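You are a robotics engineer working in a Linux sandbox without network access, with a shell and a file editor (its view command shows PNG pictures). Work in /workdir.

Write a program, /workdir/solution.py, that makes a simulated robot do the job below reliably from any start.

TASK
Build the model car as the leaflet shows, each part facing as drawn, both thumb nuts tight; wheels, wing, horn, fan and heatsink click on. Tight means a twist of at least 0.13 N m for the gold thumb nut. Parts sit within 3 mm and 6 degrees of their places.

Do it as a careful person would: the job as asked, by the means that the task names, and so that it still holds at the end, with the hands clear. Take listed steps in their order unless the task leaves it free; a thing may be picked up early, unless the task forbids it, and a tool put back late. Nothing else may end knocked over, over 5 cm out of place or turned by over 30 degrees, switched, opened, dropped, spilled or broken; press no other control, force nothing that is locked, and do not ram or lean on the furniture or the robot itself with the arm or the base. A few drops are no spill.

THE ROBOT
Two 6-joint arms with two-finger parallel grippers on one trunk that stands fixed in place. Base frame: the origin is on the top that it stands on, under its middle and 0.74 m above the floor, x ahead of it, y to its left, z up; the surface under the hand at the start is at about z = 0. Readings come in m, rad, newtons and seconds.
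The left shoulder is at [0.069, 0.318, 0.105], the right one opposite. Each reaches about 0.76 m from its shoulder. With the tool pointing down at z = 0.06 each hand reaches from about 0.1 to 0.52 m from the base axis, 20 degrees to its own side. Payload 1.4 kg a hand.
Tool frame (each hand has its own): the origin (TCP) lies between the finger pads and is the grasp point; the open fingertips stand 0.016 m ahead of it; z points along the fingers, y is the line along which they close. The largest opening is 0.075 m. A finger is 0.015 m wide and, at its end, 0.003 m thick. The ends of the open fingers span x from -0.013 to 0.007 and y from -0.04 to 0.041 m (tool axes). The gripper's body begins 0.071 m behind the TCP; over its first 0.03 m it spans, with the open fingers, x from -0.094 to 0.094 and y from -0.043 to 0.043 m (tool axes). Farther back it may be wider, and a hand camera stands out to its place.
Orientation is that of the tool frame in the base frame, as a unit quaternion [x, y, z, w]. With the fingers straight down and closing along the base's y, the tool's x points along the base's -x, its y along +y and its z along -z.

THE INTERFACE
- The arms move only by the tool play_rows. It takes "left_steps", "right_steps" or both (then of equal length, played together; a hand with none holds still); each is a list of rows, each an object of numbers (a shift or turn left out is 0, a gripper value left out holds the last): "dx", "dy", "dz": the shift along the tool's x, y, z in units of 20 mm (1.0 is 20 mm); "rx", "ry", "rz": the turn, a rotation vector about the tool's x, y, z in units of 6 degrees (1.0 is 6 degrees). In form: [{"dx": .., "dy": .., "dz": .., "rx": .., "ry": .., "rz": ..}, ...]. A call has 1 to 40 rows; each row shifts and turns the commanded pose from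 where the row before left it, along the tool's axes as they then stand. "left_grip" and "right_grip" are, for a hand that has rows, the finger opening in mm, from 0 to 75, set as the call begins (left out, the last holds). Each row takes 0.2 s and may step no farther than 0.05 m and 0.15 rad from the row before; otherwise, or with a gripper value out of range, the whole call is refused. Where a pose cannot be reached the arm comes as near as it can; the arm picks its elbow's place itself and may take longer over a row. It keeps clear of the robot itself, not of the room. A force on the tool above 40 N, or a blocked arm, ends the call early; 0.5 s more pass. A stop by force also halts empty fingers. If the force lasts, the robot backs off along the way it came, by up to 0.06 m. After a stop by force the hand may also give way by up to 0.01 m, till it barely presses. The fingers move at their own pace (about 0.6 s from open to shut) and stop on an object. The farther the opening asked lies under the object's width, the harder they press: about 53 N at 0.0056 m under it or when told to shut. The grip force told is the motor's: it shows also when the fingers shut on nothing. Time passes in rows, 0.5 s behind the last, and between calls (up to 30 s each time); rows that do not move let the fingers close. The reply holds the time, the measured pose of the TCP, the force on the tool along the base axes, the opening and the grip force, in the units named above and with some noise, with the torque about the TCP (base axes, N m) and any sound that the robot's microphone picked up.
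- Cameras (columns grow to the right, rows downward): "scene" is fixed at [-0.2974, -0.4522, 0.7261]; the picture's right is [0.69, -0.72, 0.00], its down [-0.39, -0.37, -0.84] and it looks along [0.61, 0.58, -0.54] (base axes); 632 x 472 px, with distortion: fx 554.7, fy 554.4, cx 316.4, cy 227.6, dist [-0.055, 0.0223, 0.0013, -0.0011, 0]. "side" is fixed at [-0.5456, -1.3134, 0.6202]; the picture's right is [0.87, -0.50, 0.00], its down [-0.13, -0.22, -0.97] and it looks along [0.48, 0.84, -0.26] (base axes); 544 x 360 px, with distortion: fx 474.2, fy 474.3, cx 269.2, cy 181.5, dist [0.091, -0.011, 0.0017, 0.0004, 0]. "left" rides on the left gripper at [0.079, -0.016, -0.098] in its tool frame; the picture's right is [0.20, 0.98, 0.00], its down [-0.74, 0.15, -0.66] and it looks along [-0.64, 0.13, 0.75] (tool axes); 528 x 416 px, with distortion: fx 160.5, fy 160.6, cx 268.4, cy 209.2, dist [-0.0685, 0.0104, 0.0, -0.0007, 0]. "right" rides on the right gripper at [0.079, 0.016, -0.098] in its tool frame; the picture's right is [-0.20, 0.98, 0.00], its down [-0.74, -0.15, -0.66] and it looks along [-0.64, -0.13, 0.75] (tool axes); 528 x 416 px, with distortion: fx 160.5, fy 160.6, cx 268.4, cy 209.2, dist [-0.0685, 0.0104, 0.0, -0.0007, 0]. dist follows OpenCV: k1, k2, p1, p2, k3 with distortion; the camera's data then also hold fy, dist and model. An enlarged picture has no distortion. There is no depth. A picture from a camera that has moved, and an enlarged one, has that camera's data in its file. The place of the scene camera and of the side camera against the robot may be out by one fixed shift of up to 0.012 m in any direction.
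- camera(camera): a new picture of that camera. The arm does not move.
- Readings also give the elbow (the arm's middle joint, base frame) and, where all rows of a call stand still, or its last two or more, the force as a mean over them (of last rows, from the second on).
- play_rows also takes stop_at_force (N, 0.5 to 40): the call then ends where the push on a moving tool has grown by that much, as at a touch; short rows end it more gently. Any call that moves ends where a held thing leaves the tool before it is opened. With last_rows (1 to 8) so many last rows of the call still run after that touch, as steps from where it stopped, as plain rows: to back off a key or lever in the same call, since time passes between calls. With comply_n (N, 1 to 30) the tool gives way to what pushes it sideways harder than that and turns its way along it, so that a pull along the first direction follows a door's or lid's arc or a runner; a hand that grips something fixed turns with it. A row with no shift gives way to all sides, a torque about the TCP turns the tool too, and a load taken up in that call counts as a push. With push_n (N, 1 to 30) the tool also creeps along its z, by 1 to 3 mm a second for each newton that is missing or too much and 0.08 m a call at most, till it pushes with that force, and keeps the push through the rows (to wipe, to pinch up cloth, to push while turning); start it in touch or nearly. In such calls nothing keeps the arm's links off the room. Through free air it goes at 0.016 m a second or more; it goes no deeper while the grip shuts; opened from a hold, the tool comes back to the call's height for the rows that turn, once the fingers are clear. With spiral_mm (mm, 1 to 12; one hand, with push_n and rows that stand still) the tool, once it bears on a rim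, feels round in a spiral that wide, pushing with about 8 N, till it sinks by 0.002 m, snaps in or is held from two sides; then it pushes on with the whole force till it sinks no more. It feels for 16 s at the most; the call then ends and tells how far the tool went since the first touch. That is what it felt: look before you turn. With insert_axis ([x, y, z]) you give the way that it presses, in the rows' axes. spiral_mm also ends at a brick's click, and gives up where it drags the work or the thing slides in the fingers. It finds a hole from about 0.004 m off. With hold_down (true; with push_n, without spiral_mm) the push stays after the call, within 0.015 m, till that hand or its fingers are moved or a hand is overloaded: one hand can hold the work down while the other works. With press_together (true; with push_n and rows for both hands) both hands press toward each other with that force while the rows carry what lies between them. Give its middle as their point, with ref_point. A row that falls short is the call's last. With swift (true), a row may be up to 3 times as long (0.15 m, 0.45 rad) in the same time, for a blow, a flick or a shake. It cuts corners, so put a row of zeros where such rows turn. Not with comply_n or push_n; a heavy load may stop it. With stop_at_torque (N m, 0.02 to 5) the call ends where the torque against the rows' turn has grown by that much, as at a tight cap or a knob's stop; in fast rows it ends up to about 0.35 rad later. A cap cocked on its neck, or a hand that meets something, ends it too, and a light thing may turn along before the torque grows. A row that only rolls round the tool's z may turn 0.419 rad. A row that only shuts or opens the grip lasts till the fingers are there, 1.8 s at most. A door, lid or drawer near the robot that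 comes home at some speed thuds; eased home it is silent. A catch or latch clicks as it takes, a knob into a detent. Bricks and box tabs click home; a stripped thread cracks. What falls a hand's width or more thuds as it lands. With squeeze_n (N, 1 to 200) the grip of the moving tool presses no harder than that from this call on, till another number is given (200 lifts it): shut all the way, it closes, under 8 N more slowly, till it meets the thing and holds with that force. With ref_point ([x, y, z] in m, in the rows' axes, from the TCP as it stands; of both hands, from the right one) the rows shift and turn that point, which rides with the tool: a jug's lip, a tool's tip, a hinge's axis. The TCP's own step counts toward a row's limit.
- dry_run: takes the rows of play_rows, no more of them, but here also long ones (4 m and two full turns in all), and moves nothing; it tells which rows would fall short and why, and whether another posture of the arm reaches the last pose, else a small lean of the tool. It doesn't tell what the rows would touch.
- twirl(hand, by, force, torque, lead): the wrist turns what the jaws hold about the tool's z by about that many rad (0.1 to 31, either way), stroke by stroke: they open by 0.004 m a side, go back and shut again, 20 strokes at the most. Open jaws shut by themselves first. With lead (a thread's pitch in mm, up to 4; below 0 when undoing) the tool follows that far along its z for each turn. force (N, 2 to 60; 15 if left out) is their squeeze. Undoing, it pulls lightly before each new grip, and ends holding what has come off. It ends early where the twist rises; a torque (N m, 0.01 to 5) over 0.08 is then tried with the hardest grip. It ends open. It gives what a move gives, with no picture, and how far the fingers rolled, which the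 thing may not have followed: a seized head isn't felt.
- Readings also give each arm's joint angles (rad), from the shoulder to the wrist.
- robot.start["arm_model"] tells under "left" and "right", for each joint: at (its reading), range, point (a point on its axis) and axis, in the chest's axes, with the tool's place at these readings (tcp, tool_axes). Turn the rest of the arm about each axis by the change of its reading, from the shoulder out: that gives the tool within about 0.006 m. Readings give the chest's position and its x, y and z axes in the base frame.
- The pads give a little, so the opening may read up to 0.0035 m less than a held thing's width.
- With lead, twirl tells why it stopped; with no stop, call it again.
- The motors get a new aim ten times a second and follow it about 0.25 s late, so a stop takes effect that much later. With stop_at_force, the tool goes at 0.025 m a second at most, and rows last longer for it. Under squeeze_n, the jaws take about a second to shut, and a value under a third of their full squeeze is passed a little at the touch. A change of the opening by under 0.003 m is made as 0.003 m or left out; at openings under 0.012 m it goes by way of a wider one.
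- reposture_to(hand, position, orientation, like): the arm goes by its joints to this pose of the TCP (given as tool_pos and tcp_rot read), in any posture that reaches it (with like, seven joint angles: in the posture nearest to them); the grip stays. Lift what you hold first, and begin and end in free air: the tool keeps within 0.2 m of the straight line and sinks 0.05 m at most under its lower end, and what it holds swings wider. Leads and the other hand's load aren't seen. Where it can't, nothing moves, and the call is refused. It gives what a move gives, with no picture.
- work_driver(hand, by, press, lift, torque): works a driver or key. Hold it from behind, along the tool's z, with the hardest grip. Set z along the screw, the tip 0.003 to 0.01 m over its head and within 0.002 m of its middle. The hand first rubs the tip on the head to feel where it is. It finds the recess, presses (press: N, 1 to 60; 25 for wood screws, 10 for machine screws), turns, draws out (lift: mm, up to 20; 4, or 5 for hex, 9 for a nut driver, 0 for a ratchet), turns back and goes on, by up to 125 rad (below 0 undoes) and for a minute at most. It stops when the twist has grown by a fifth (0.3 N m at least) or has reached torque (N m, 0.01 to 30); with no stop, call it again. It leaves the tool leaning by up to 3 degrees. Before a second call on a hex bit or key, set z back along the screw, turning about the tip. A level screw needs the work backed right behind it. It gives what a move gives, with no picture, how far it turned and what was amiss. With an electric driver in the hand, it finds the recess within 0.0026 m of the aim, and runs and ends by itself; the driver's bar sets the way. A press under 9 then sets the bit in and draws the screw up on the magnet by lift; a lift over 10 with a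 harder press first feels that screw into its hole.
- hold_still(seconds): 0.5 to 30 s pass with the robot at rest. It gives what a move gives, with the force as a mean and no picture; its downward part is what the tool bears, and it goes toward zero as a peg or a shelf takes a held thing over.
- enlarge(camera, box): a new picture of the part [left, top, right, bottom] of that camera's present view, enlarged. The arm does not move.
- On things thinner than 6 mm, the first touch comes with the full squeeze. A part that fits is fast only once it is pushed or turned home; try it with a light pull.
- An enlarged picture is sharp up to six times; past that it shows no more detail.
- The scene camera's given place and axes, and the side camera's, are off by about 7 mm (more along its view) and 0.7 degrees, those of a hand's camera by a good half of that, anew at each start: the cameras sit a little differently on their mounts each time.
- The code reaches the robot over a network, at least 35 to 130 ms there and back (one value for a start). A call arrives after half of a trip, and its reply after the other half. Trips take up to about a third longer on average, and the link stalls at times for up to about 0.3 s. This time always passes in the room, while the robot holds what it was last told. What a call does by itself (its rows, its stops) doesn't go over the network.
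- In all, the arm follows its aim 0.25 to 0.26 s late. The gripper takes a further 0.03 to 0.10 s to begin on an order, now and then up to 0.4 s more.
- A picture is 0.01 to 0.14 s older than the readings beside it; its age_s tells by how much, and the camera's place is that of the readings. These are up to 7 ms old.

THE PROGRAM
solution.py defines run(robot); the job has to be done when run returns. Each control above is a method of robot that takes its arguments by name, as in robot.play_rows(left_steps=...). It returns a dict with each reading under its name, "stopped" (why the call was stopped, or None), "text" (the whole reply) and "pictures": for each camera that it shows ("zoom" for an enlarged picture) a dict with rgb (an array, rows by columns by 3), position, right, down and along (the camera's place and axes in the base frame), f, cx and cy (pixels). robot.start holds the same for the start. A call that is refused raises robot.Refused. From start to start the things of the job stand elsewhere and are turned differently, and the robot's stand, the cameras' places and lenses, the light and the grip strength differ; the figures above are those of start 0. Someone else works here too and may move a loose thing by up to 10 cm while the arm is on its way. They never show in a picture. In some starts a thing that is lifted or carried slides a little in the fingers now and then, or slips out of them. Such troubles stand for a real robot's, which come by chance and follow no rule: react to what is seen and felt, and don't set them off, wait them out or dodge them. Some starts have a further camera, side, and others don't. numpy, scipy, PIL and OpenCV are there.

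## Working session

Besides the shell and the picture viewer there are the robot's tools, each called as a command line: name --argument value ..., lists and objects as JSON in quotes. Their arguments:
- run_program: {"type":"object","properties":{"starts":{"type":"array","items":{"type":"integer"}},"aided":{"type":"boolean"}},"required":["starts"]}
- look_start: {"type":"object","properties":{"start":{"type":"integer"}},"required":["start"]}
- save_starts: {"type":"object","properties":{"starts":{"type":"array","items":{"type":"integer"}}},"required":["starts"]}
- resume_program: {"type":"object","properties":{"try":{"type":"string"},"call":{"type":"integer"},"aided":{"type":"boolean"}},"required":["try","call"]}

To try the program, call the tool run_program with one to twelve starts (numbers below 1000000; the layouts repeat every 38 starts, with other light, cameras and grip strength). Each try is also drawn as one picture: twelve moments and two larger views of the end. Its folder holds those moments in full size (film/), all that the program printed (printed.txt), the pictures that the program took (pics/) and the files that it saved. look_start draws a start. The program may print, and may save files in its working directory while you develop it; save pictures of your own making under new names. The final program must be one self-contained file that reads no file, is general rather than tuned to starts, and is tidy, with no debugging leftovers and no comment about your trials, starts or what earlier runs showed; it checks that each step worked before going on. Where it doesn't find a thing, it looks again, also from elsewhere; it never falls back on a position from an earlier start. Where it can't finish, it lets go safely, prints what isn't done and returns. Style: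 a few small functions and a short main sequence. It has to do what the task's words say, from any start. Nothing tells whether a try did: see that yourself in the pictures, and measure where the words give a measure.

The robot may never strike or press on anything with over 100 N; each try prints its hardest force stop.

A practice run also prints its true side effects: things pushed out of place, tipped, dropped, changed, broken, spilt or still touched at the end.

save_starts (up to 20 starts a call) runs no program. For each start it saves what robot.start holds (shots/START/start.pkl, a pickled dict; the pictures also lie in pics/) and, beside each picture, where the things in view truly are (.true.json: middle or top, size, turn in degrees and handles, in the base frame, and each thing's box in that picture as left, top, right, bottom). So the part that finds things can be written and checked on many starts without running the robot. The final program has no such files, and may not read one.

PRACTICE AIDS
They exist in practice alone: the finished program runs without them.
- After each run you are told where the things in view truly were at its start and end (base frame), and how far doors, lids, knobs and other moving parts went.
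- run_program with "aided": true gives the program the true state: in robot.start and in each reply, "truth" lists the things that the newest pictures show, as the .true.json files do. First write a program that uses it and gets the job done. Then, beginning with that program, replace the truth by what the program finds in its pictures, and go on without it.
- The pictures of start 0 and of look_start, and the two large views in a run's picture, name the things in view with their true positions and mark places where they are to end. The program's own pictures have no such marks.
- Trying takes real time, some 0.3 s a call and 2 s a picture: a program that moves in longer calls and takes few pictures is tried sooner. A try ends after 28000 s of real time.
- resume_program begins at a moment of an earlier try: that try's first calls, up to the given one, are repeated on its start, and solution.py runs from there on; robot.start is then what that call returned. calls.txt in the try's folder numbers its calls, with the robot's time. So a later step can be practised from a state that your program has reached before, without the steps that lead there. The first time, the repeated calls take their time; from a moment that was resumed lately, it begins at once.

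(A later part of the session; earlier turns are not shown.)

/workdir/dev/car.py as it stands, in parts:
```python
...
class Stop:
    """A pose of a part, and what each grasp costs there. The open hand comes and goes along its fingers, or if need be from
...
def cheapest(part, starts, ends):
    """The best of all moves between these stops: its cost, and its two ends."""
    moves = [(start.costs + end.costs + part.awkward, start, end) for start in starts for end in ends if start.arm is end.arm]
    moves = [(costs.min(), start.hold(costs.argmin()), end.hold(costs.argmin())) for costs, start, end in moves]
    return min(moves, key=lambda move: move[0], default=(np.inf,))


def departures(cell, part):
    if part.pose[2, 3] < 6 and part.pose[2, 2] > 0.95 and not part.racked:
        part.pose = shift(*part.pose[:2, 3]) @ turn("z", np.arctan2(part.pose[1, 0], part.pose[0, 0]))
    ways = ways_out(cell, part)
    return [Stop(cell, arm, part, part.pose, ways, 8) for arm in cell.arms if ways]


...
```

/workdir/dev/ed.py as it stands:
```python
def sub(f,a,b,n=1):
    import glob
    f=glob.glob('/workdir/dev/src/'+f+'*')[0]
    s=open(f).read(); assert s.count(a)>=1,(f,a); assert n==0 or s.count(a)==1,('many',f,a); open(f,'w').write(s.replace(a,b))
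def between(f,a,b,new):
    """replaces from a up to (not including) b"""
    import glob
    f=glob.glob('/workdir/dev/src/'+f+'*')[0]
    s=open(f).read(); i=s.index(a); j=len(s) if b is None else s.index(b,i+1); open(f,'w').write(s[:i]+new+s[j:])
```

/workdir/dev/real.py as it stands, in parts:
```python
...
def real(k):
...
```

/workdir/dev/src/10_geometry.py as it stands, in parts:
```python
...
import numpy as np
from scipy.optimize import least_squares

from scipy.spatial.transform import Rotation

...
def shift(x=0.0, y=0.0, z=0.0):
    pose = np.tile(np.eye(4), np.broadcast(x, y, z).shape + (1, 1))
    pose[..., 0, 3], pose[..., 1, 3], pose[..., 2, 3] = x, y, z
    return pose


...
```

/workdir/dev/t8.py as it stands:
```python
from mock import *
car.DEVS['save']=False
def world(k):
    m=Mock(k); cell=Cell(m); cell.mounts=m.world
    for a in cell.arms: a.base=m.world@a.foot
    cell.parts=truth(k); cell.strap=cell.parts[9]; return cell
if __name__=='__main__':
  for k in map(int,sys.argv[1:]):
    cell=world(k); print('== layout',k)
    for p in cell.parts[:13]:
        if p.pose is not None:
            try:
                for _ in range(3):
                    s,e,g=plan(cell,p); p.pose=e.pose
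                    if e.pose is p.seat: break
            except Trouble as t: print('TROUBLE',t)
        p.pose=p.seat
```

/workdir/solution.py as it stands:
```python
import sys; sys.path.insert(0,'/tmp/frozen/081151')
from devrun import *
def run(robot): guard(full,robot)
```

```bash
cd /workdir/dev; export OMP_NUM_THREADS=1; python3 - <<'E'
from ed import *
sub('10','import least_squares\n\nfrom','import least_squares\nfrom')
E
cat > t71.py <<'E'
from real import *
car.log=lambda *a:None
cell=real(29)
for p in cell.parts[:18]: p.pose=p.seat; p.placed=p.fitted=True
for p in cell.parts[18:]:
    way = np.outer([p.drop, p.entry + 7], p.seat[:3, 2]); ends=[Stop(cell, arm, p, p.seat, [way], 5, p.final) for arm in cell.arms]
    st=departures(cell,p)
    for name,pose in ('spare',p.spare),('other',shift(0,69 if p.spare[1,3]<-330 else -69)@p.spare):
        stops=[Stop(cell,arm,p,pose,[[0*UP,30*UP]],14) for arm in cell.arms]
        print(name,[s.costs.min() for s in stops],cheapest(p,st,stops)[0],cheapest(p,stops,ends)[0], cheapest(p,[Stop(cell,arm,p,pose,[[0*UP,38*UP]],8) for arm in cell.arms],ends)[0])
    p.pose=p.seat
E
python3 t71.py
```

```text
spare [np.float64(0.4172308919321296), np.float64(0.3279349210947395)] 6.112960959426376 10.632320918015411 10.632320918015411
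other [np.float64(0.42132180680581377), np.float64(0.327869909496143)] 6.114591509709562 11.222425594037707 11.222425594037707
spare [np.float64(0.42132180680581377), np.float64(0.327869909496143)] 6.127009727774007 inf inf
other [np.float64(0.4172308919321296), np.float64(0.3279349210947395)] 6.147520935288994 10.174396026823654 11.659231378864957
```

```bash
cd /workdir; grep -n "spare" dev/src/*.py; cat dev/full; ls dev/src; wc -l dev/src/*
```

```text
dev/src/30_models.py:66:    play: how far aside it may be left, as its seat then centres it. spare: a second place in its rack."""
dev/src/30_models.py:69:                 play=4, spare=None):
dev/src/30_models.py:77:        self.grips, self.lean, self.play, self.spare = grips, lean, play, spare
dev/src/30_models.py:169:                       spare=shift(37.5, slot, 34) @ facing if out > 0 else None) for y, slot in ((FRONT, -291), (REAR, -360))]
dev/src/60_cell.py:35:        spare, places = arm.room(ends, scene, opening, load), arm.frames(ends)[3]
dev/src/60_cell.py:40:            allowed = np.minimum(spare, spare.min(1, keepdims=True) + 4)[:, None] - 1 + 0.2 * (far + turned)[..., None]
dev/src/80_plan.py:228:        pose = part.spare if attempt == 0 else resting_place(cell, part, taken, min(30, 40 - attempt / 30))
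dev/src/90_handle.py:264:    if part.spare is not None and gap(target, part.spare)[0] < 5:
dev/src/90_handle.py:265:        part.slot, part.spare = part.spare, None
#!/bin/bash
# freezes the present build for a batch and writes a wrapper that runs it whole
cd /workdir; python3 dev/build.py; d=/tmp/frozen/$(date +%H%M%S); mkdir -p $d; cp dev/car.py dev/devrun.py $d; sed -i "s#sys.path.insert(0,'/workdir/dev')#sys.path.append('/workdir/dev')#" $d/devrun.py
cat > solution.py <<F
import sys; sys.path.insert(0,'$d')
from devrun import *
def run(robot): guard(full,robot)
F
10_geometry.py
20_kinematics.py
30_models.py
40_vision.py
45_dev.py
50_arm.py
60_cell.py
70_survey.py
80_plan.py
90_handle.py
   220 dev/src/10_geometry.py
    37 dev/src/20_kinematics.py
   172 dev/src/30_models.py
   175 dev/src/40_vision.py
    23 dev/src/45_dev.py
   310 dev/src/50_arm.py
   233 dev/src/60_cell.py
   170 dev/src/70_survey.py
   254 dev/src/80_plan.py
   739 dev/src/90_handle.py
  2333 total
```

```bash
cd /workdir; export OMP_NUM_THREADS=1; sed -i 's/spare=shift(37.5, slot, 34)/spare=shift(37.5, -291, 34)/' dev/src/30_models.py; sed -n 160,172p dev/src/30_models.py; python3 dev/build.py; python3 dev/lint.py | grep -v "^unused "; cd dev; time python3 t39.py 29 2>&1 | tail -30 | cut -c1-200
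```

```text
                   8, "poke", "lime", lean=35.5),
              Part("aerial", aerial, shift(46, -82, DECK), 24, [((0, 0, z), "y", 4.4) for z in (50, 70, 90)], 16, "", "orange",
                   shift(85, 260, 5), sighted=0, play=0)]
    parts += [Part("body post", post, shift(x, 160, DECK), 24, [((0, 0, z), "y", 6.9) for z in (35, 65)], 14, "", "blue",
                   shift(85, y, 5), sighted=0, play=0) for x, y in ((30, 310), (-30, 360))]
    for out, x in (-1, 50), (1, 130):
        facing = turn("y", out * np.pi / 2)
        parts += [Part("wheel", wheel, shift(out * 65.3, y, AXLE) @ facing, 24, [((24, 0, 12.5), (0, 0, 1), 25), ((0, 0, 12.5), "y", 58)],
                       15, "pinch", "dark", shift(x - out * 12.5, slot, 34) @ facing, 5, caught=7.5, sighted=5,
                       spare=shift(37.5, -291, 34) @ facing if out > 0 else None) for y, slot in ((FRONT, -291), (REAR, -360))]
    return parts


args line line 1120
29 48 horn>T spee:rake[  8. 169.][-116.   31.]ax0.0,0.4 bump:drag[126. 457.][-135.  -36.] bump>Tk15 serv>T batt>w50 thum>T whee>T whee>T
real	0m48.970s
user	0m48.293s
sys	0m0.617s
```

```bash
cd /workdir; cat dev/src/80_plan.py
```

```text
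# ---------------------------------------------------------------- choosing grasps

HARD = 14  # the cost from which a grasp is too tight to rely on
SKEWS = 0, -15, 15, -30, 30, -45, 45, 90
ELBOW_ROOM = Body(rod(0, 0, 160, -50, 50, "skip"))  # kept free round a part that is stuck
Hold = namedtuple("Hold", "arm pose grasp width skew steep way seated")  # one end of a move


def strain(q):
    """The cost of postures near the ends of the joints' ranges."""
    return 5 * np.exp((0.04 - np.minimum(q - LOWEST, HIGHEST - q)) / 0.06).sum(-1)


def hand_costs(arm, scene, tools, openings, way, wanted=True, backs=(0,)):
    """What it costs the hand to follow a way (shifts) from each of these poses, and to draw back so far; infinite where it can't."""
    costs, openings = np.where(wanted, np.zeros(tools.shape[:-2]), np.inf), np.broadcast_to(openings, tools.shape[:-2])
    for offset, back in itertools.product(along(np.array(way, float), 12), backs):
        live = np.isfinite(costs)
        if not live.any():
            break
        q = arm.joints(shift(*offset) @ tools[live] @ shift(z=-back))
        cost, fine = np.full(len(q), np.inf), ~np.isnan(q[:, 0])
        if fine.any():
            room = arm.room(q[fine], scene, openings[live][fine])
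            room = (room - np.where(np.arange(room.shape[1]) < arm.balls[:, 4].nonzero()[0].size, 0, 2)).min(1)
            cost[fine] = np.where(room > 0.5, 6 / (np.abs(room) + 0.3) + strain(q[fine]), np.inf)
        costs[live] = np.maximum(costs[live], cost)
    for tool in arm.shunned:
        far, turned = gap(tools, tool)
        costs += 25 * np.exp(-(far / 20) ** 2 - (turned / 20) ** 2)
    return costs


class Stop:
    """A pose of a part, and what each grasp costs there. The open hand comes and goes along its fingers, or if need be from
    above; the part leaves or arrives by the best of some ways (shifts from that pose)."""

    def __init__(self, cell, arm, part, pose, ways, slack, wanted=True):
        self.arm, self.part, self.pose, self.ways = arm, part, pose, [np.array(way, float) for way in ways]
        scene, tools, openings = cell.scene(arm, part), pose @ part.folds[:, None] @ part.grasps, np.minimum(part.widths + slack, 75)
        empty = hand_costs(arm, scene, tools, openings, ways[0][:1], wanted, (0, 11, 22, 33) if slack else (0,))
        self.steep = np.isinf(empty) & (pose is part.pose and not part.racked)
        empty = np.minimum(empty, 4 + hand_costs(arm, scene, tools, openings, [0 * UP, 33 * UP], self.steep))
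        self.table = np.array([np.maximum(empty, hand_costs(arm, scene, tools, part.widths, way, np.isfinite(empty))) + norm(way[1, :2]) / 40
                               for way in self.ways])
        if pose is part.seat:
            elbows = np.nan_to_num(arm.joints(shift(*self.ways[0][-1]) @ tools)[..., 2])
            self.table += 4 * np.exp((0.55 - elbows) / 0.2) + part.blind  # a stretched arm places things poorly
        self.costs = self.table.min((0, 1))

    def hold(self, number):
        part, (way, fold) = self.part, np.unravel_index(self.table[..., number].argmin(), self.table.shape[:2])
        return Hold(self.arm, self.pose @ part.folds[fold], part.grasps[number], part.widths[number], part.skews[number],
                    self.steep[fold, number], self.ways[way], self.pose is part.seat)


def along(way, spacing):
    return np.concatenate([way[:1]] + [np.linspace(a, b, 2 + int(norm(b - a) / spacing))[1:] for a, b in zip(way, way[1:])])


def ways_out(cell, part):
    """The ways by which a part can be taken off the bench: straight up, or else first sideways."""
    scene, skin, ways = cell.scene(cell.arms[0], part)[1:], carry(part.pose, part.skin), []
    now = clearance(scene, skin, 0).min()

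    def room(*leg):
        return clearance(scene, skin + along(np.array(leg), 5)[:, None], 0).min()

    if part.fastening == "pinch" and gap(part.pose, part.seat)[0] < part.entry + 5:
        return [[0 * UP, 24 * part.seat[:3, 2], 24 * part.seat[:3, 2] + 38 * UP]]
    if part.racked or room(0 * UP, 38 * UP) > min(4, now - 0.5):
        return [[0 * UP, 38 * UP]]
    for side in turn("z", rad(range(0, 360, 20)))[:, :3, 0]:
        for out in np.outer(range(10, 130, 10), side) + 2 * UP:
            if room(out - 10 * side, out) < min(2, now - 0.5):
                break
            if room(out, out + 38 * UP) > 6:
                ways.append([0 * UP, out, out + 38 * UP])
                break
    return sorted(ways, key=lambda way: norm(way[1]))[:9]


def cheapest(part, starts, ends):
    """The best of all moves between these stops: its cost, and its two ends."""
    moves = [(start.costs + end.costs + part.awkward, start, end) for start in starts for end in ends if start.arm is end.arm]
    moves = [(costs.min(), start.hold(costs.argmin()), end.hold(costs.argmin())) for costs, start, end in moves]
    return min(moves, key=lambda move: move[0], default=(np.inf,))


def departures(cell, part):
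    if part.pose[2, 3] < 6 and part.pose[2, 2] > 0.95 and not part.racked:
        part.pose = shift(*part.pose[:2, 3]) @ turn("z", np.arctan2(part.pose[1, 0], part.pose[0, 0]))
    ways = ways_out(cell, part)
    return [Stop(cell, arm, part, part.pose, ways, 8) for arm in cell.arms if ways]


def grasp_cost(cell, part):
    return min([(stop.costs + part.awkward).min() for stop in departures(cell, part)], default=np.inf)


def hemmed_in(cell, part):
    """Whether a part will be hard to get at, once the parts before it are on the car."""
    earlier = {other: other.pose for other in cell.parts[:cell.parts.index(part)]}
    for other in earlier:
        other.pose = other.seat
    cost = grasp_cost(cell, part)
    for other in earlier:
        other.pose = earlier[other]
    return cost > HARD


def discomfort(cell, scene, skin):
    """How badly a thing would lie for the hands: too far off, too near an arm's foot, hemmed in, or under the deck."""
    reach = min(norm(skin.mean(0)[:2] - arm.base[:2, 3]) for arm in cell.arms)
    room = clearance(scene, np.r_[skin, skin * (1, 1, 0) + DECK * UP], 0, 45.0).min()
    return max(0, reach - 430, 220 - reach) / 4 + 45 - room - clearance([(UNDER_DECK, HERE)], skin, 0, 1.0).min() / 2


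def outlets(cell, part, *without):
    """Straight pushes along the bench after which a part lies better; the best first, each with how badly it still lies."""
    scene, skin, found = cell.scene(cell.arms[0], part, *without)[1:], carry(part.pose, part.skin), []
    least, now = min(3, clearance(scene, skin, 0).min() - 0.5), discomfort(cell, scene, skin)
    for direction in turn("z", rad(np.arange(0, 360, 15)))[:, :3, 0]:
        best = now
        for push in np.outer(range(20, 141, 20), direction):
            if clearance(scene, np.r_[skin + push - 10 * direction, skin + push], 0).min() < least:
                break
            cost = discomfort(cell, scene, skin + push) + norm(push) / 20
            if cost < best - 3:
                best = cost
                found.append((cost, push))
    return sorted(found, key=lambda outlet: outlet[0])


def stances():
    """Ways to hold the strap for a push along x: lying with an edge ahead, or as a paddle with a face or its end ahead.
    Each has a cost, a slant against the push, the strap's pose, and the way by which it can be slipped in."""
    for slant, side, beyond in itertools.product(rad([0, -22, 22]), (1, -1), (8, 16, 35)):
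        yield 8 * abs(slant) + 60 / beyond, slant, shift(0, side * (69 - beyond), 4), (0, side, 0)
    for rise, lean, flip in itertools.product(rad([45, 60, 75, 90, 115, 140, 165, 180]), rad([0, -12, 12, -28, 28, -50, 50]), (0, np.pi)):
        pose = turn("x", lean) @ turn("y", -rise) @ turn("z", -np.pi / 2) @ turn("y", flip) @ shift(0, 60.5, -2)
        if rise < 2.5 or not lean:
            yield 7 + 4 * abs(rise - 1.7) + 4 * abs(lean), 0, shift(z=5.5 + 6 * np.sin(rise)) @ pose, (-1, 0, 0)


def stroke(scene, skin, strap, push, slant, stance, out, margin):
    """The strap's last pose in a stroke against a thing, and its way back from there; None if it would hit something else."""
    frame, blade = shift(*skin.mean(0)[:2]) @ turn("z", np.arctan2(push[1], push[0]) + slant), carry(stance, strap.skin)
    behind = carry(inv(frame), skin)[:, 0].min() - blade[blade[:, 2] < skin[:, 2].max() + 3, 0].max() - 4 - margin / 1.5
    blade, end = carry(frame @ shift(behind), blade), push + 5 * unit(push)
    if any(clearance(scene, blade + along(np.array([end, 0 * end]), pace)[:, None], 0, 3.0).min() < 2 for pace in (200, 8)):
        return None
    for entry in np.outer([0, 40, 80, 120], frame[:3, :3] @ out):
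        way = np.array([end, 0 * end, entry, entry + 45 * UP])
        if clearance(scene, blade + along(way[1:3], 8)[:, None], 0, 3.0).min() < 2:
            return None
        if clearance(scene, blade + along(way[2:], 8)[:, None], 0, 7.0).min() > margin:
            return shift(*end) @ frame @ shift(behind) @ stance, way - end


def plan_stroke(cell, part):
    """The best stroke of the strap against a part: its cost, the push, and the strap's move from where it lies."""
    strap, scene, skin = cell.strap, cell.scene(cell.arms[0], part, cell.strap)[1:], carry(part.pose, part.skin)
    starts, best = departures(cell, strap), (np.inf,)
    trials = [(cost + clumsy + 4 * (6 - margin), push, *stance, margin)
              for (cost, push), (clumsy, *stance), margin in itertools.product(outlets(cell, part, strap), stances(), (6, 2))]
    for cost, push, *stance in sorted(trials, key=lambda trial: trial[0]):
        if cost + 8 > best[0]:
            break
        if found := stroke(scene, skin, strap, push, *stance):
            ends = [Stop(cell, start.arm, strap, found[0], found[1:], 0, np.isfinite(start.costs)) for start in starts]
            effort, *move = cheapest(strap, starts, ends)
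            best = min(best, (cost + effort, push, *move), key=lambda entry: entry[0])
    if np.isfinite(best[0]): log("  stroke", part.name, best[2].arm.name, best[0], "push", best[1], "entry", best[3].way[2] - best[3].way[1], "grasp", best[2].grasp[:3, 3], "axis", best[3].pose[:3, 1], "hand", (best[3].pose @ best[3].grasp)[:3, 2])  #DEV
    return best


def fingertips(tilts, spins=(0,)):
    """Poses of the shut hand with the lowest corner of its fingertips at the origin; and how far each leans."""
    rolls, tilts, spins = (rad(np.ravel(grid)) for grid in np.meshgrid(np.arange(0, 360, 15), tilts, spins))
    turns = turn("z", rolls) @ turn("y", np.pi + tilts) @ turn("z", spins)
    corners = np.array([3, 0, 16]) - np.array([4, 2.9, 0]) * np.sign(turns[:, 2, :3].round(3))
    distinct = (tilts > 0) | (spins == 0)
    return (turns @ shift(*-corners.T))[distinct], tilts[distinct]


def plan_drag(cell, part):
    """The best way to draw a part along under a fingertip: its cost, the push, the arm, and its first pose."""
    (tips, tilts), best = fingertips([0, 15, 30, 42, 54, 66], range(0, 360, 20)), (np.inf,)
    half, height = np.minimum(part.body.high, -part.body.low)[:2], 50 - cast([(part.body, HERE)], np.array([0, 2, 50]), -UP[None])[0][0]
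    tools = shift(*part.pose[:2, 3], height + 2) @ tips
    for arm in cell.arms:
        scene = cell.scene(arm, part)
        live = np.isfinite(hand_costs(arm, scene, tools, 0, [(0, 0, 0), (0, 0, 20)]))
        for cost, push in outlets(cell, part):
            trail = -unit(push) * min(10, 1 / np.abs(unit(push) @ part.pose[:3, :2] / half).max() - 5)
            costs = cost + 12 * height / half.min() + 2 * tilts + hand_costs(arm, scene, shift(*trail) @ tools, 0, [push + 20 * UP, push, 0 * UP], live)
            best = min(best, (costs.min(), push, arm, shift(*trail) @ tools[costs.argmin()]), key=lambda entry: entry[0])
            if cost + 3 + 12 * height / half.min() > best[0]:
                break
    if np.isfinite(best[0]): log("  drag", part.name, best[2].name, best[0], "push", best[1], "z", best[3][:3, 2])  #DEV
    return best


def resting_place(cell, part, taken, room):
    """A pose on the bench, drawn by chance; None unless it has that much room round it."""
    draw = cell.random.normal
    spot = cell.mounts @ shift(draw(280, 90), draw(cell.random.choice([-480, -230, 0, 0, 0, 230, 480]), 90))
    pose = spot @ turn("z", cell.random.uniform(0, 2 * np.pi)) @ shift(*-part.body.middle[:2])
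    free = not outside(spot[None, :3, 3], NEAR + 30, FAR - 50)[0] and clearance(taken, carry(pose, part.skin), 0, 30.0).min() >= room
    return pose if free else None


def plan(cell, part, aside):
    """The next move for a part: to its seat if its turn has come and that goes well with one grasp, or else to a better place."""
    starts = departures(cell, part)
    behind = clearance([(LEAFLET, cell.leaflet)], carry(part.seat @ shift(z=part.entry), part.skin), 0).min()
    way = np.outer([part.drop, part.entry + np.clip(behind, 7, 14)], part.seat[:3, 2])
    ends = [Stop(cell, arm, part, part.seat, [way], 5, part.final) for arm in cell.arms]
    best = cheapest(part, starts, ends)
    ideal = min((end.costs + part.awkward).min() for end in ends)
    total, taken = np.inf if aside else best[0], cell.scene(cell.arms[0], part)[1:]
    taken += [(ELBOW_ROOM, other.pose) for other in cell.parts if other.stuck and other is not part and not other.placed and other.pose is not None]
    log("  direct", part.name, best[0], "ideal", ideal, np.array([min((s.costs + part.awkward).min() for s in starts if s.arm is a) for a in cell.arms if starts]))  #DEV
    for attempt in range(900 * np.isfinite(ideal)):
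        if total < ideal + 6 + attempt / 12 and (attempt == 0 or attempt > 25):
            break
        pose = part.spare if attempt == 0 else resting_place(cell, part, taken, min(30, 40 - attempt / 30))
        if pose is None:
            continue
        stops = [Stop(cell, arm, part, pose, [[0 * UP, 30 * UP]], 14,
                      np.isfinite([stop.costs for stop in starts + ends if stop.arm is arm]).any(0)) for arm in cell.arms]
        move = cheapest(part, starts, stops)
        if move[0] / 2 + cheapest(part, stops, ends)[0] + 3 < total:
            total, best = move[0] / 2 + cheapest(part, stops, ends)[0] + 3, move
    if not np.isfinite(total):
        raise Impasse(f"no grasp takes the {part.name} to its seat")
    log("  plan", part.name, best[1].arm.name, "total", total, "seat" if best[2].seated else best[2].pose[:2, 3], "way", best[1].way[-1], "width", best[1].width, "tilt", np.degrees(np.arccos(-best[1].grasp[2, 2])), "skew", best[1].skew * 57.3, "cost", best[0])  #DEV
    return best[1:]


def sound_plan(cell, part, aside):
    """A move at both ends of which the robot's guard lets the hand be."""
    for _ in range(6):
        start, end = plan(cell, part, aside)
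        cell.make_way(start.arm)
        barred = [hold.pose @ hold.grasp for hold in (start, end) if not hold.arm.allows(hold.pose @ hold.grasp)]
        if not barred:
            return start, end
        log("  barred")  #DEV
        start.arm.shunned += barred
    raise Trouble(f"the hands can't get at the {part.name}")
```

```bash
cd /workdir; sed -n 1115,1123p dev/car.py; grep -n "def line" dev/car.py; grep -n "args" dev/lint.py | head; cat dev/t39.py | head -70
```

```text
def find_leaflet(views):
    """The leaflet may stand anywhere near the wall; its drawings (strokes, from its top left corner) tell where.
    Each view is a picture and the limbs that may hide it."""
    ink = np.zeros((300, 420), np.float32)
    for *ends, width in DRAWINGS:
        cv2.line(ink, ends[:2], ends[2:], 1, width)
    ink, (down, right) = cv2.resize(ink, (28, 20), interpolation=cv2.INTER_AREA).ravel(), np.mgrid[7.5:300:15, 7.5:420:15].reshape(2, -1)
    places, scores = np.mgrid[-90:41:3, -80:161:4, :1].reshape(3, -1).T, 0
    points = carry(shift(150) @ turn("y", rad(30)), np.c_[0 * down, 210 - right, 297 - down]) + places[:, None]
879:    def line(self, goal, pace):
1863:def line_up(cell, arm, target):
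13:    if isinstance(c,ast.Call) and not any(isinstance(a,ast.Starred) for a in c.args):
16:            n=len(c.args)+k; hi=len(f.args.args); lo=hi-len(f.args.defaults)
17:            if (n>hi and not f.args.vararg) or n+len(c.keywords)<lo: print('args',f.name,'line',c.lineno)
from t35 import *
import t35
def fm(cell,p,aside):
    s,e=plan(cell,p,aside); out.append(f'{p.name[:4]}>'+('' if e.seated else 'T')+(f'k{abs(s.skew)*57.3:.0f}' if s.skew else '')+(f'w{norm(s.way[1][:2]):.0f}' if len(s.way)>2 else '')+('^' if s.steep else '')); p.pose=e.pose
    if e.seated:
        p.fitted=p.placed=True; p.pose=p.seat
        if len(s.way)==2 and not s.steep: out.pop()
car.move=fm
for k in (map(int,sys.argv[1:]) if ':' not in sys.argv[1] else range(*map(int,sys.argv[1].split(':')))):
    t=time.time(); t35.out=out=[]; cell=real(k)
    for p in cell.parts:
        if p.pose is None: p.fitted=True; out.append(p.name[:4]+'?')
    for p in cell.parts:
        if not install(cell,p): out.append('FAIL_'+p.name); p.pose=p.seat; p.fitted=p.placed=True
    print(k,round(time.time()-t),*out,flush=True)
```

```bash
cd /workdir; cat dev/src/70_survey.py; cat dev/devrun.py
```

```text
# ---------------------------------------------------------------- finding the parts

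HUES = dict(green=(-175, -116), lime=(-116, -85), yellow=(-88, -56), orange=(-54, -10), red=(-14, 22), purple=(30, 90), blue=(100, 165))
SHADES = dict(dark=(0, 0.46), grey=(0.17, 0.62), metal=(0.36, 0.9))
TINTS = dict(black="dark", foam="grey", steel="metal", gold="yellow", rotor="orange", **{name: name for name in HUES})
NEAR, FAR = np.array([-385, -520, -50]), np.array([345, 510, 200])  # corners of the stretch of bench to be searched
SIGHT = 330


def tints(rgb):
    """Which of these colours, given as shares of the bench's own, have each tint."""
    tones, value = np.log(rgb + 0.06), rgb.max(-1)
    colour = tones[..., 0] - tones[..., 1] + 1j * (tones[..., 2] - tones[..., 1])
    hue, strength = np.angle(colour, deg=True), np.abs(colour)
    masks = {name: (strength > 0.33) & (hue > low) & (hue < high) for name, (low, high) in HUES.items()}
    masks.update({name: (strength < 0.28) & (value > low) & (value < high) for name, (low, high) in SHADES.items()})
    masks["metal"] |= (strength < 0.28) & (value > 1.15)
    return masks


def bare_bench(picture, scene):
    """Where a picture should show nothing but the bench. Notes the colour that the bench has there."""
    grid = np.mgrid[1:picture.size[1]:4, 1:picture.size[0]:4][::-1].transpose(1, 2, 0)
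    bare = (cast(scene, picture.pose[:3, 3], picture.rays(grid))[1] == "table").reshape(grid.shape[:2])
    bare = cv2.erode(cv2.resize(bare.astype(np.uint8), tuple(picture.size), interpolation=cv2.INTER_NEAREST), np.ones((5, 5))) > 0
    colours = picture.rgb[bare] if bare.sum() > 500 else picture.rgb.reshape(-1, 3)
    picture.white = np.median(colours[colours.sum(1) >= np.median(colours.sum(1))], 0)
    return bare


def suspects(picture, scene):
    """Sharp blots of colour on the bench that nothing known accounts for: their tint and their place in the picture."""
    bare, found = bare_bench(picture, scene), []
    steep = cv2.morphologyEx(logarithm(picture.tones()), cv2.MORPH_GRADIENT, np.ones((3, 3))).max(2) > 0.2
    masks = tints(picture.rgb / picture.white)
    for tint in *HUES, "dark", "grey":
        mask = cv2.morphologyEx((masks[tint] & bare & (steep | (tint != "grey"))).astype(np.uint8), cv2.MORPH_CLOSE, np.ones((5, 5) if tint == "grey" else (3, 3)))
        _, _, stats, middles = cv2.connectedComponentsWithStats(mask)
        for area, pixel in zip(stats[1:, cv2.CC_STAT_AREA], middles[1:]):
            point = picture.on_level(pixel, 8)
            far = norm(point - picture.pose[:3, 3])
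            size = area * (far / picture.focal[0]) ** 2
            if far < SIGHT and picture.inside(pixel, 10) and not outside(point, NEAR, FAR)[0] and area > 5 and size > (20 if tint in HUES else 120):
                found.append((tint, pixel))
    return found


def showing(picture, part, pose, others):
    """Points of a picture at which a part should show, its paint at each, and what share of the part they are."""
    corners = picture.pixels(carry(pose, part.body.corners))
    grid = np.stack(np.meshgrid(*np.linspace(corners.min(0), corners.max(0), 36).T), -1).reshape(-1, 2)
    eye, rays = picture.pose[:3, 3], picture.rays(grid)
    reach, paints, _ = cast([(part.body, pose)], eye, rays)
    shown = picture.inside(grid) & (reach < cast(others, eye, rays)[0])
    return grid[shown], paints[shown], shown.sum() / max(1, np.isfinite(reach).sum())


def likeness(picture, part, pose, others):
    """How well a picture has a part's colours where they should be; less if little of the part is in view."""
    pixels, paints, share = showing(picture, part, pose, others)
    if len(pixels) < 20:
        return 0.0
    masks = tints(sample(picture.rgb, pixels[None])[0] / picture.white)
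    proper = {paint: masks[TINTS[paint]][paints == paint] for paint in TINTS if (paints == paint).sum() > 8}
    least = min((hits.mean() / 0.38 for hits in proper.values() if len(hits) > 0.015 * len(paints)), default=1)
    if "rotor" in proper and pose[2, 3] < 10 and clearance([(UNDER_DECK, HERE)], pose[None, :3, 3], 0)[0] < 0:
        least = 0.42  # in the deck's shade the rotor doesn't show, and everything looks black
    plain = np.concatenate([hits for paint, hits in proper.items() if paint != "rotor"] + [[0.5]])
    return plain.mean() ** 2 * min(1, least) * min(1, 0.4 + share)


def merit(picture, part, pose, share, others):
    """How well a part matches a picture by the share of its edges and, less so for the sake of glare, by its colours."""
    return share * (0.35 + 0.65 * likeness(picture, part, pose, others))


def recognise(picture, part, points, radius, others, level=1.2):
    """The likeliest pose of a part that lies near one of these points and about level with the bench; and how well it matches."""
    yaws = np.arange(0, 359 / len(part.folds), 360 / (24 if part.body.radius < 45 else 48))
    turns = turn("z", rad(yaws)) @ shift(*-part.body.middle[:2])
    guesses = [guess for point in points for guess in search(picture, part.body, shift(*point[:2]) @ turns, radius, others)]
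    best = 0.0, None
    for _, guess in sorted(guesses, key=lambda entry: -entry[0])[:3 + len(points)]:
        pose, _, share = fit(picture, part.body, guess, spread(4, 4, level, 0.3, 0.3, 8), others, (3, 2, 1), 6)
        if (clearance(others[1:], carry(pose, part.skin) + (0, 0, 1 - pose[2, 3]), 0) < 0).mean() < 0.2:
            best = max(best, (share * likeness(picture, part, pose, others), pose), key=lambda entry: entry[0])
    return best


def examine(cell, arm, least_shown):
    """Looks closely at whatever the hand's camera shows that could be a missing part. Gives the picture, and the places
    that are worth another look."""
    wide, leads = arm.picture(), []
    show("wide", wide)  #DEV
    for tint, pixel in suspects(wide, cell.view(arm)):
        parts = {part.name: part for part in cell.parts if part.pose is None and tint in part.tints}.values()
        others, point = cell.view(arm), wide.on_level(pixel, 8)[0]
        if not parts or cast(others, wide.pose[:3, 3], wide.rays(pixel))[1][0] != "table":
            continue
        picture = arm.picture(point, 20 + 1.2 * max(part.body.radius for part in parts))
        bare_bench(picture, others)
        results = [(*recognise(picture, part, wide.on_level(pixel, part.body.middle[2]), 14 + 0.4 * part.body.radius, others), part)
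                   for part in parts]
        match, pose, part = max(results, key=lambda result: result[0])
        log("  suspect", tint, point, [(r[2].name, round(float(r[0]), 2)) for r in results], step_of(pose) * DEG if match else ""); show(f"{tint}_{part.name}_{match:.2f}", picture, part.body if match else None, pose, others)  #DEV
        if match > 0.28 and showing(picture, part, pose, others)[2] > least_shown:
            part.pose = pose
        elif match > 0.13 or tint in HUES:
            leads.append(point)
    return wide, leads


def peek(cell, end):
    """Looks under one end of the deck from low down. The shade there hides colours, so every place is tried."""
    places = np.array([(x, end * y, 12.0) for x in (-45, -15, 15, 45) for y in range(102, 200, 28)])
    missing = [part for part in cell.parts if part.pose is None]
    floor = max((part.body.high[2] for part in missing), default=0) - 10
    views = [(arm, *view) for arm in cell.arms if missing for view in cell.viewpoints(arm, places, (130, 300), floor, 20, floor + 70)]
    if not views:
        return
    arm, q, _ = max(views, key=lambda view: view[2].sum())
    cell.travel(arm, q, 75, [layer(floor)])
    picture = arm.picture(places.mean(0), 85)
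    cell.sight(arm, picture)
    bare_bench(picture, cell.view(arm))
    show("peek", picture, CHASSIS, HERE, [entry for entry in cell.view(arm) if entry[0] is not CHASSIS])  #DEV
    while missing:
        others = cell.view(arm)
        match, pose, part = max(((*recognise(picture, part, places, 18, others, 0.3), part) for part in missing), key=lambda result: result[0])
        log("  peek", end, arm.name, picture.pose[:3, 3], part.name, match, step_of(pose) * DEG if match else ""); show(f"peek_{part.name}_{match:.2f}", picture, part.body if match else None, pose, others)  #DEV
        if match < 0.23 or showing(picture, part, pose, others)[2] < 0.5:
            break
        part.pose = pose
        missing.remove(part)


def survey(cell, wanted, near=None):
    """Looks over the bench, first near a point if one is given, till the wanted parts are found."""
    points = np.array([(x, y, 8.0) for x in range(NEAR[0], FAR[0], 20) for y in range(NEAR[1], FAR[1], 20)])
    points = points[clearance(cell.fixtures()[1:], points, 0) > 2]
    worth, chances = np.where(outside(points, CHASSIS.low, CHASSIS.high) < 30, 3.0, 1.0), np.full(len(points), 3.0)
    if near is not None:
        worth *= 1 + 30 * np.exp(-norm(points - near, axis=1) / 80)
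    for count in range(45):
        for end in (1, -1) if count % 8 == 2 and (count > 2 or near is not None and outside(near[None], CHASSIS.low, CHASSIS.high)[0] < 40) else ():
            with suppress(Trouble):
                peek(cell, end if near is None else end * np.sign(near[1]))
        if all(part.pose is not None for part in wanted):
            return
        targets = cell.random.choice(len(points), 400, p=worth / worth.sum())
        views = [(arm, q, seen) for arm in cell.arms for q, seen in cell.viewpoints(arm, points[targets], (120, SIGHT / 1.3), 42, 20)]
        if not views:
            continue
        arm, q, _ = max(views, key=lambda view: view[2].sum() * (1 if view[0] is cell.busy else 0.7))
        worth[targets[~np.any([seen for _, _, seen in views], 0)]] *= 0.7
        try:
            cell.travel(arm, q, 75, [layer(42)])
        except Trouble:
            continue
        wide, leads = examine(cell, arm, 0.55 - count / 70)
        seen = visible(wide, points, cell.view(arm), SIGHT - 10)
        log("view", arm.name, seen.sum(), worth[seen].sum() / worth.sum(), (worth > 0.9).sum(), [part.name for part in wanted if part.pose is None])  #DEV
        worth[seen] *= 0.03
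        close = (norm(points[:, None] - np.reshape(leads, (-1, 3)), axis=2) < 25).any(1)
        worth[close] = np.maximum(worth[close], 1.5 * chances[close])
        chances[close] -= 1
    if any(part.pose is None for part in wanted[:1]):
        raise Impasse(f"the {wanted[0].name} is nowhere to be seen")


"""Dev harness: counts calls, saves and restores checkpoints."""
import sys, pickle, traceback, os
sys.path.insert(0,'/workdir/dev')
import car
from car import *
car.print=lambda *a:None
import time; T0=time.time(); LIMIT=5400
class Proxy:
    def __init__(s, robot): s._r=robot; s.start=robot.start; s.Refused=robot.Refused
    def __getattr__(s, k):
        if k.startswith('_'): raise AttributeError(k)
        f=getattr(s._r,k)
        def g(**a):
            DEVS['calls']+=1
            if time.time()-T0>LIMIT: log('TIMEOUT'); raise SystemExit
            return f(**a)
        return g
    def __reduce__(s): return (type(None),())
def resume(robot, run, call):
    import glob
    f=glob.glob(f'/workdir/runs/{run}/ck{call:04d}_*.pkl')[0]
    cell=pickle.load(open(f,'rb')); cell.robot=Proxy(robot); DEVS['calls']=call
    refresh(cell)
    for a in cell.arms:
        a.robot=cell.robot; old=a.tool; a.take(robot.start)
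    return cell
def guard(f,*a):
    try: return f(*a)
    except Exception: log('CRASH',traceback.format_exc())
    except SystemExit:
        if f.__name__ in('install','recover'): raise
def startno(): return int(os.getcwd().split('start')[-1].split('_')[0])
def compare(cell):
    from mock import truth
    T=truth(startno())
    for p in cell.parts:
        if p.slot is not None: continue
        c=[t for t in T if t.name==p.name and t.pose is not None]
        if p.pose is None: log('CMP',p.name,'MISSING',[t.pose[:2,3] for t in c]); continue
        if not c: log('CMP',p.name,'no truth',p.pose[:3,3]); continue
        t=min(c,key=lambda t:norm(t.middle-p.middle)); log('CMP',p.name,p.middle-t.middle,gap(p.pose@p.folds,t.pose)[1].min())
def offline(run, tag):
    import glob
    f=sorted(glob.glob(f'/workdir/runs/*{run}*/ck*{tag}*.pkl'))[-1]; DEVS['save']=False
    cell=pickle.load(open(f,'rb')); refresh(cell); return cell
def refresh(cell):
    cell.strap=cell.parts[9]; cell.__dict__.setdefault('bench',HERE); cell.__dict__.setdefault('leaflet',HERE)
    for a in cell.arms:
        a.__dict__.setdefault('felt',None)
        if a.holding is False: a.holding=None
    for p,n in zip(cell.parts,kit()):
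        for k,v in n.__dict__.items():
            if k not in p.__dict__ or k not in ('pose','fitted','placed','fast','lost_at','dropped','stuck'): setattr(p,k,v)
def why(cell,arm,part,pose,way,slack=8,top=6,wanted=None):
    G=(pose@part.folds[:,None]@part.grasps); W=np.broadcast_to(part.widths,G.shape[:2]); m=np.ones(G.shape[:2],bool)&(True if wanted is None else wanted); G=G[m]; W=np.minimum(W[m]+slack,75)
    Q=np.array([arm.joints(shift(*o)@G) for o in along(np.array(way,float),12)]); ok=~np.isnan(Q[...,0]).any(0); print(arm.name,'reachable at 0:',(~np.isnan(Q[0,:,0])).sum(),'all way:',ok.sum(),'of',len(G))
    if not ok.any(): return
    sc=cell.scene(arm,part); Q=Q[:,ok]; G=G[ok]; W=W[ok]; R=np.array([arm.room(q,sc,W) for q in Q]); nf=arm.balls[:,4].nonzero()[0].size; R[...,nf:]-=3; best=R.min((0,2))
    names={id(TABLE):'TABLE',id(CHASSIS):'CHASSIS',id(RACKS):'RACKS',id(ROD_RACK):'ROD_RACK',id(ROOM):'ROOM',id(LEAFLET):'LEAFLET',id(TRUNK):'TRUNK',id(FOOT):'FOOT'}
    for i in np.argsort(-best)[:top]:
        k,b=np.unravel_index(R[:,i].argmin(),R[:,i].shape); r=[arm.room(Q[k,i],[e],W[i])[b] for e in sc]; e=sc[np.argmin(r)]
        print('  room',best[i].round(1),'tilt',np.degrees(np.arccos(-G[i,2,2])).round(),'step',k,'ball',b,'finger' if b<nf else arm.balls[b,:3] if b<len(arm.balls) else 'arm',('SELF' if arm.room(Q[k,i],[],W[i])[b]<=min(r) else names.get(id(e[0]),getattr(e[0],'name','other'))),np.degrees(Q[k,i]).round(),'own',arm.room(Q[0,i],[(part.body,pose)],W[i]).min().round(1))
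def jac(q):
    T=links(q)[3]; J=np.zeros((6,6))
    for i in range(6):
        d=np.zeros(6); d[i]=1e-5; U=links(q+d)[3]
        J[:3,i]=(U-T)[:3,3]/1e-5/1000; J[3:,i]=Rotation.from_matrix(U[:3,:3]@T[:3,:3].T).as_rotvec()/1e-5
    return J
def tell(arm,tag=''):
    W=np.r_[arm.reply[arm.name+'_contact_force'],arm.reply[arm.name+'_ft_torque']]; e=solve(arm.command)-arm.q; tau=-jac(arm.q).T@W
    log(tag,'W',W,'e',e*1000,'tau',tau,'K',np.round(tau/e),'tool',arm.tool[:3,3],arm.reply.get('heard'))
def full(robot,first=0,cell=None):
    if cell is None:
        cell=Cell(Proxy(robot)); get_bearings(cell); checkpoint(cell,'bearings')
        try: survey(cell,cell.parts)
        except Trouble as t: log('TROUBLE',t)
        compare(cell); checkpoint(cell,'survey')
    bad=0
    for p in cell.parts[first:]:
        if not p.fitted and not guard(install,cell,p):
            log('GIVEUP',p.name); bad+=1
            if bad>1 or p.name in('battery','strap'): break
            guard(recover,cell)
            for q in cell.parts:
                if (p.name,q.name) in (('servo','horn'),('speed controller','fan'),('motor','heatsink')): q.fitted=True
            p.fitted=True
    for arm in cell.arms: cell.make_way(arm)
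    log('END',sum(p.fitted for p in cell.parts),'bad',bad,[p.name for p in cell.parts if not p.fitted][:1])
def prepass(robot):
    cell=Cell(Proxy(robot)); get_bearings(cell); checkpoint(cell,'bearings')
    try: survey(cell,cell.parts)
    except Trouble as t: log('TROUBLE',t)
    compare(cell); checkpoint(cell,'survey')
    for p in cell.parts:
        if p.slot is None: persist(cell,p,True)
    for p in cell.parts:
        if p.slot is None and p.stuck: persist(cell,p,True)
    log('END',[p.name for p in cell.parts if p.slot is None and (p.pose is None or hemmed_in(cell,p))])
def peeks(robot):
    cell=Cell(Proxy(robot)); get_bearings(cell); checkpoint(cell,'bearings')
    try: survey(cell,cell.parts)
    except Trouble as t: log('TROUBLE',t)
    compare(cell); checkpoint(cell,'survey')
    keep={p:p.pose for p in cell.parts}
    for k in range(2):
      for end in 1,-1:
        for p in cell.parts:
            if p.slot is None and p.pose is not None and outside(p.middle[None],CHASSIS.low,CHASSIS.high)[0]<25 and abs(p.middle[0])<70 and p.body.high[2]<26: p.pose=None
        if cell.parts[5].pose is not None and abs(cell.parts[5].pose[:2,3]).max()>330: cell.parts[5].pose=None
        guard(peek,cell,end)
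        for p in cell.parts: p.pose=keep[p]
    log('END')
```

```bash
cd /workdir; cp -r dev/src dev/src_055; dev/full; cat solution.py
```

```text
import sys; sys.path.insert(0,'/tmp/frozen/095950')
from devrun import *
def run(robot): guard(full,robot)
```

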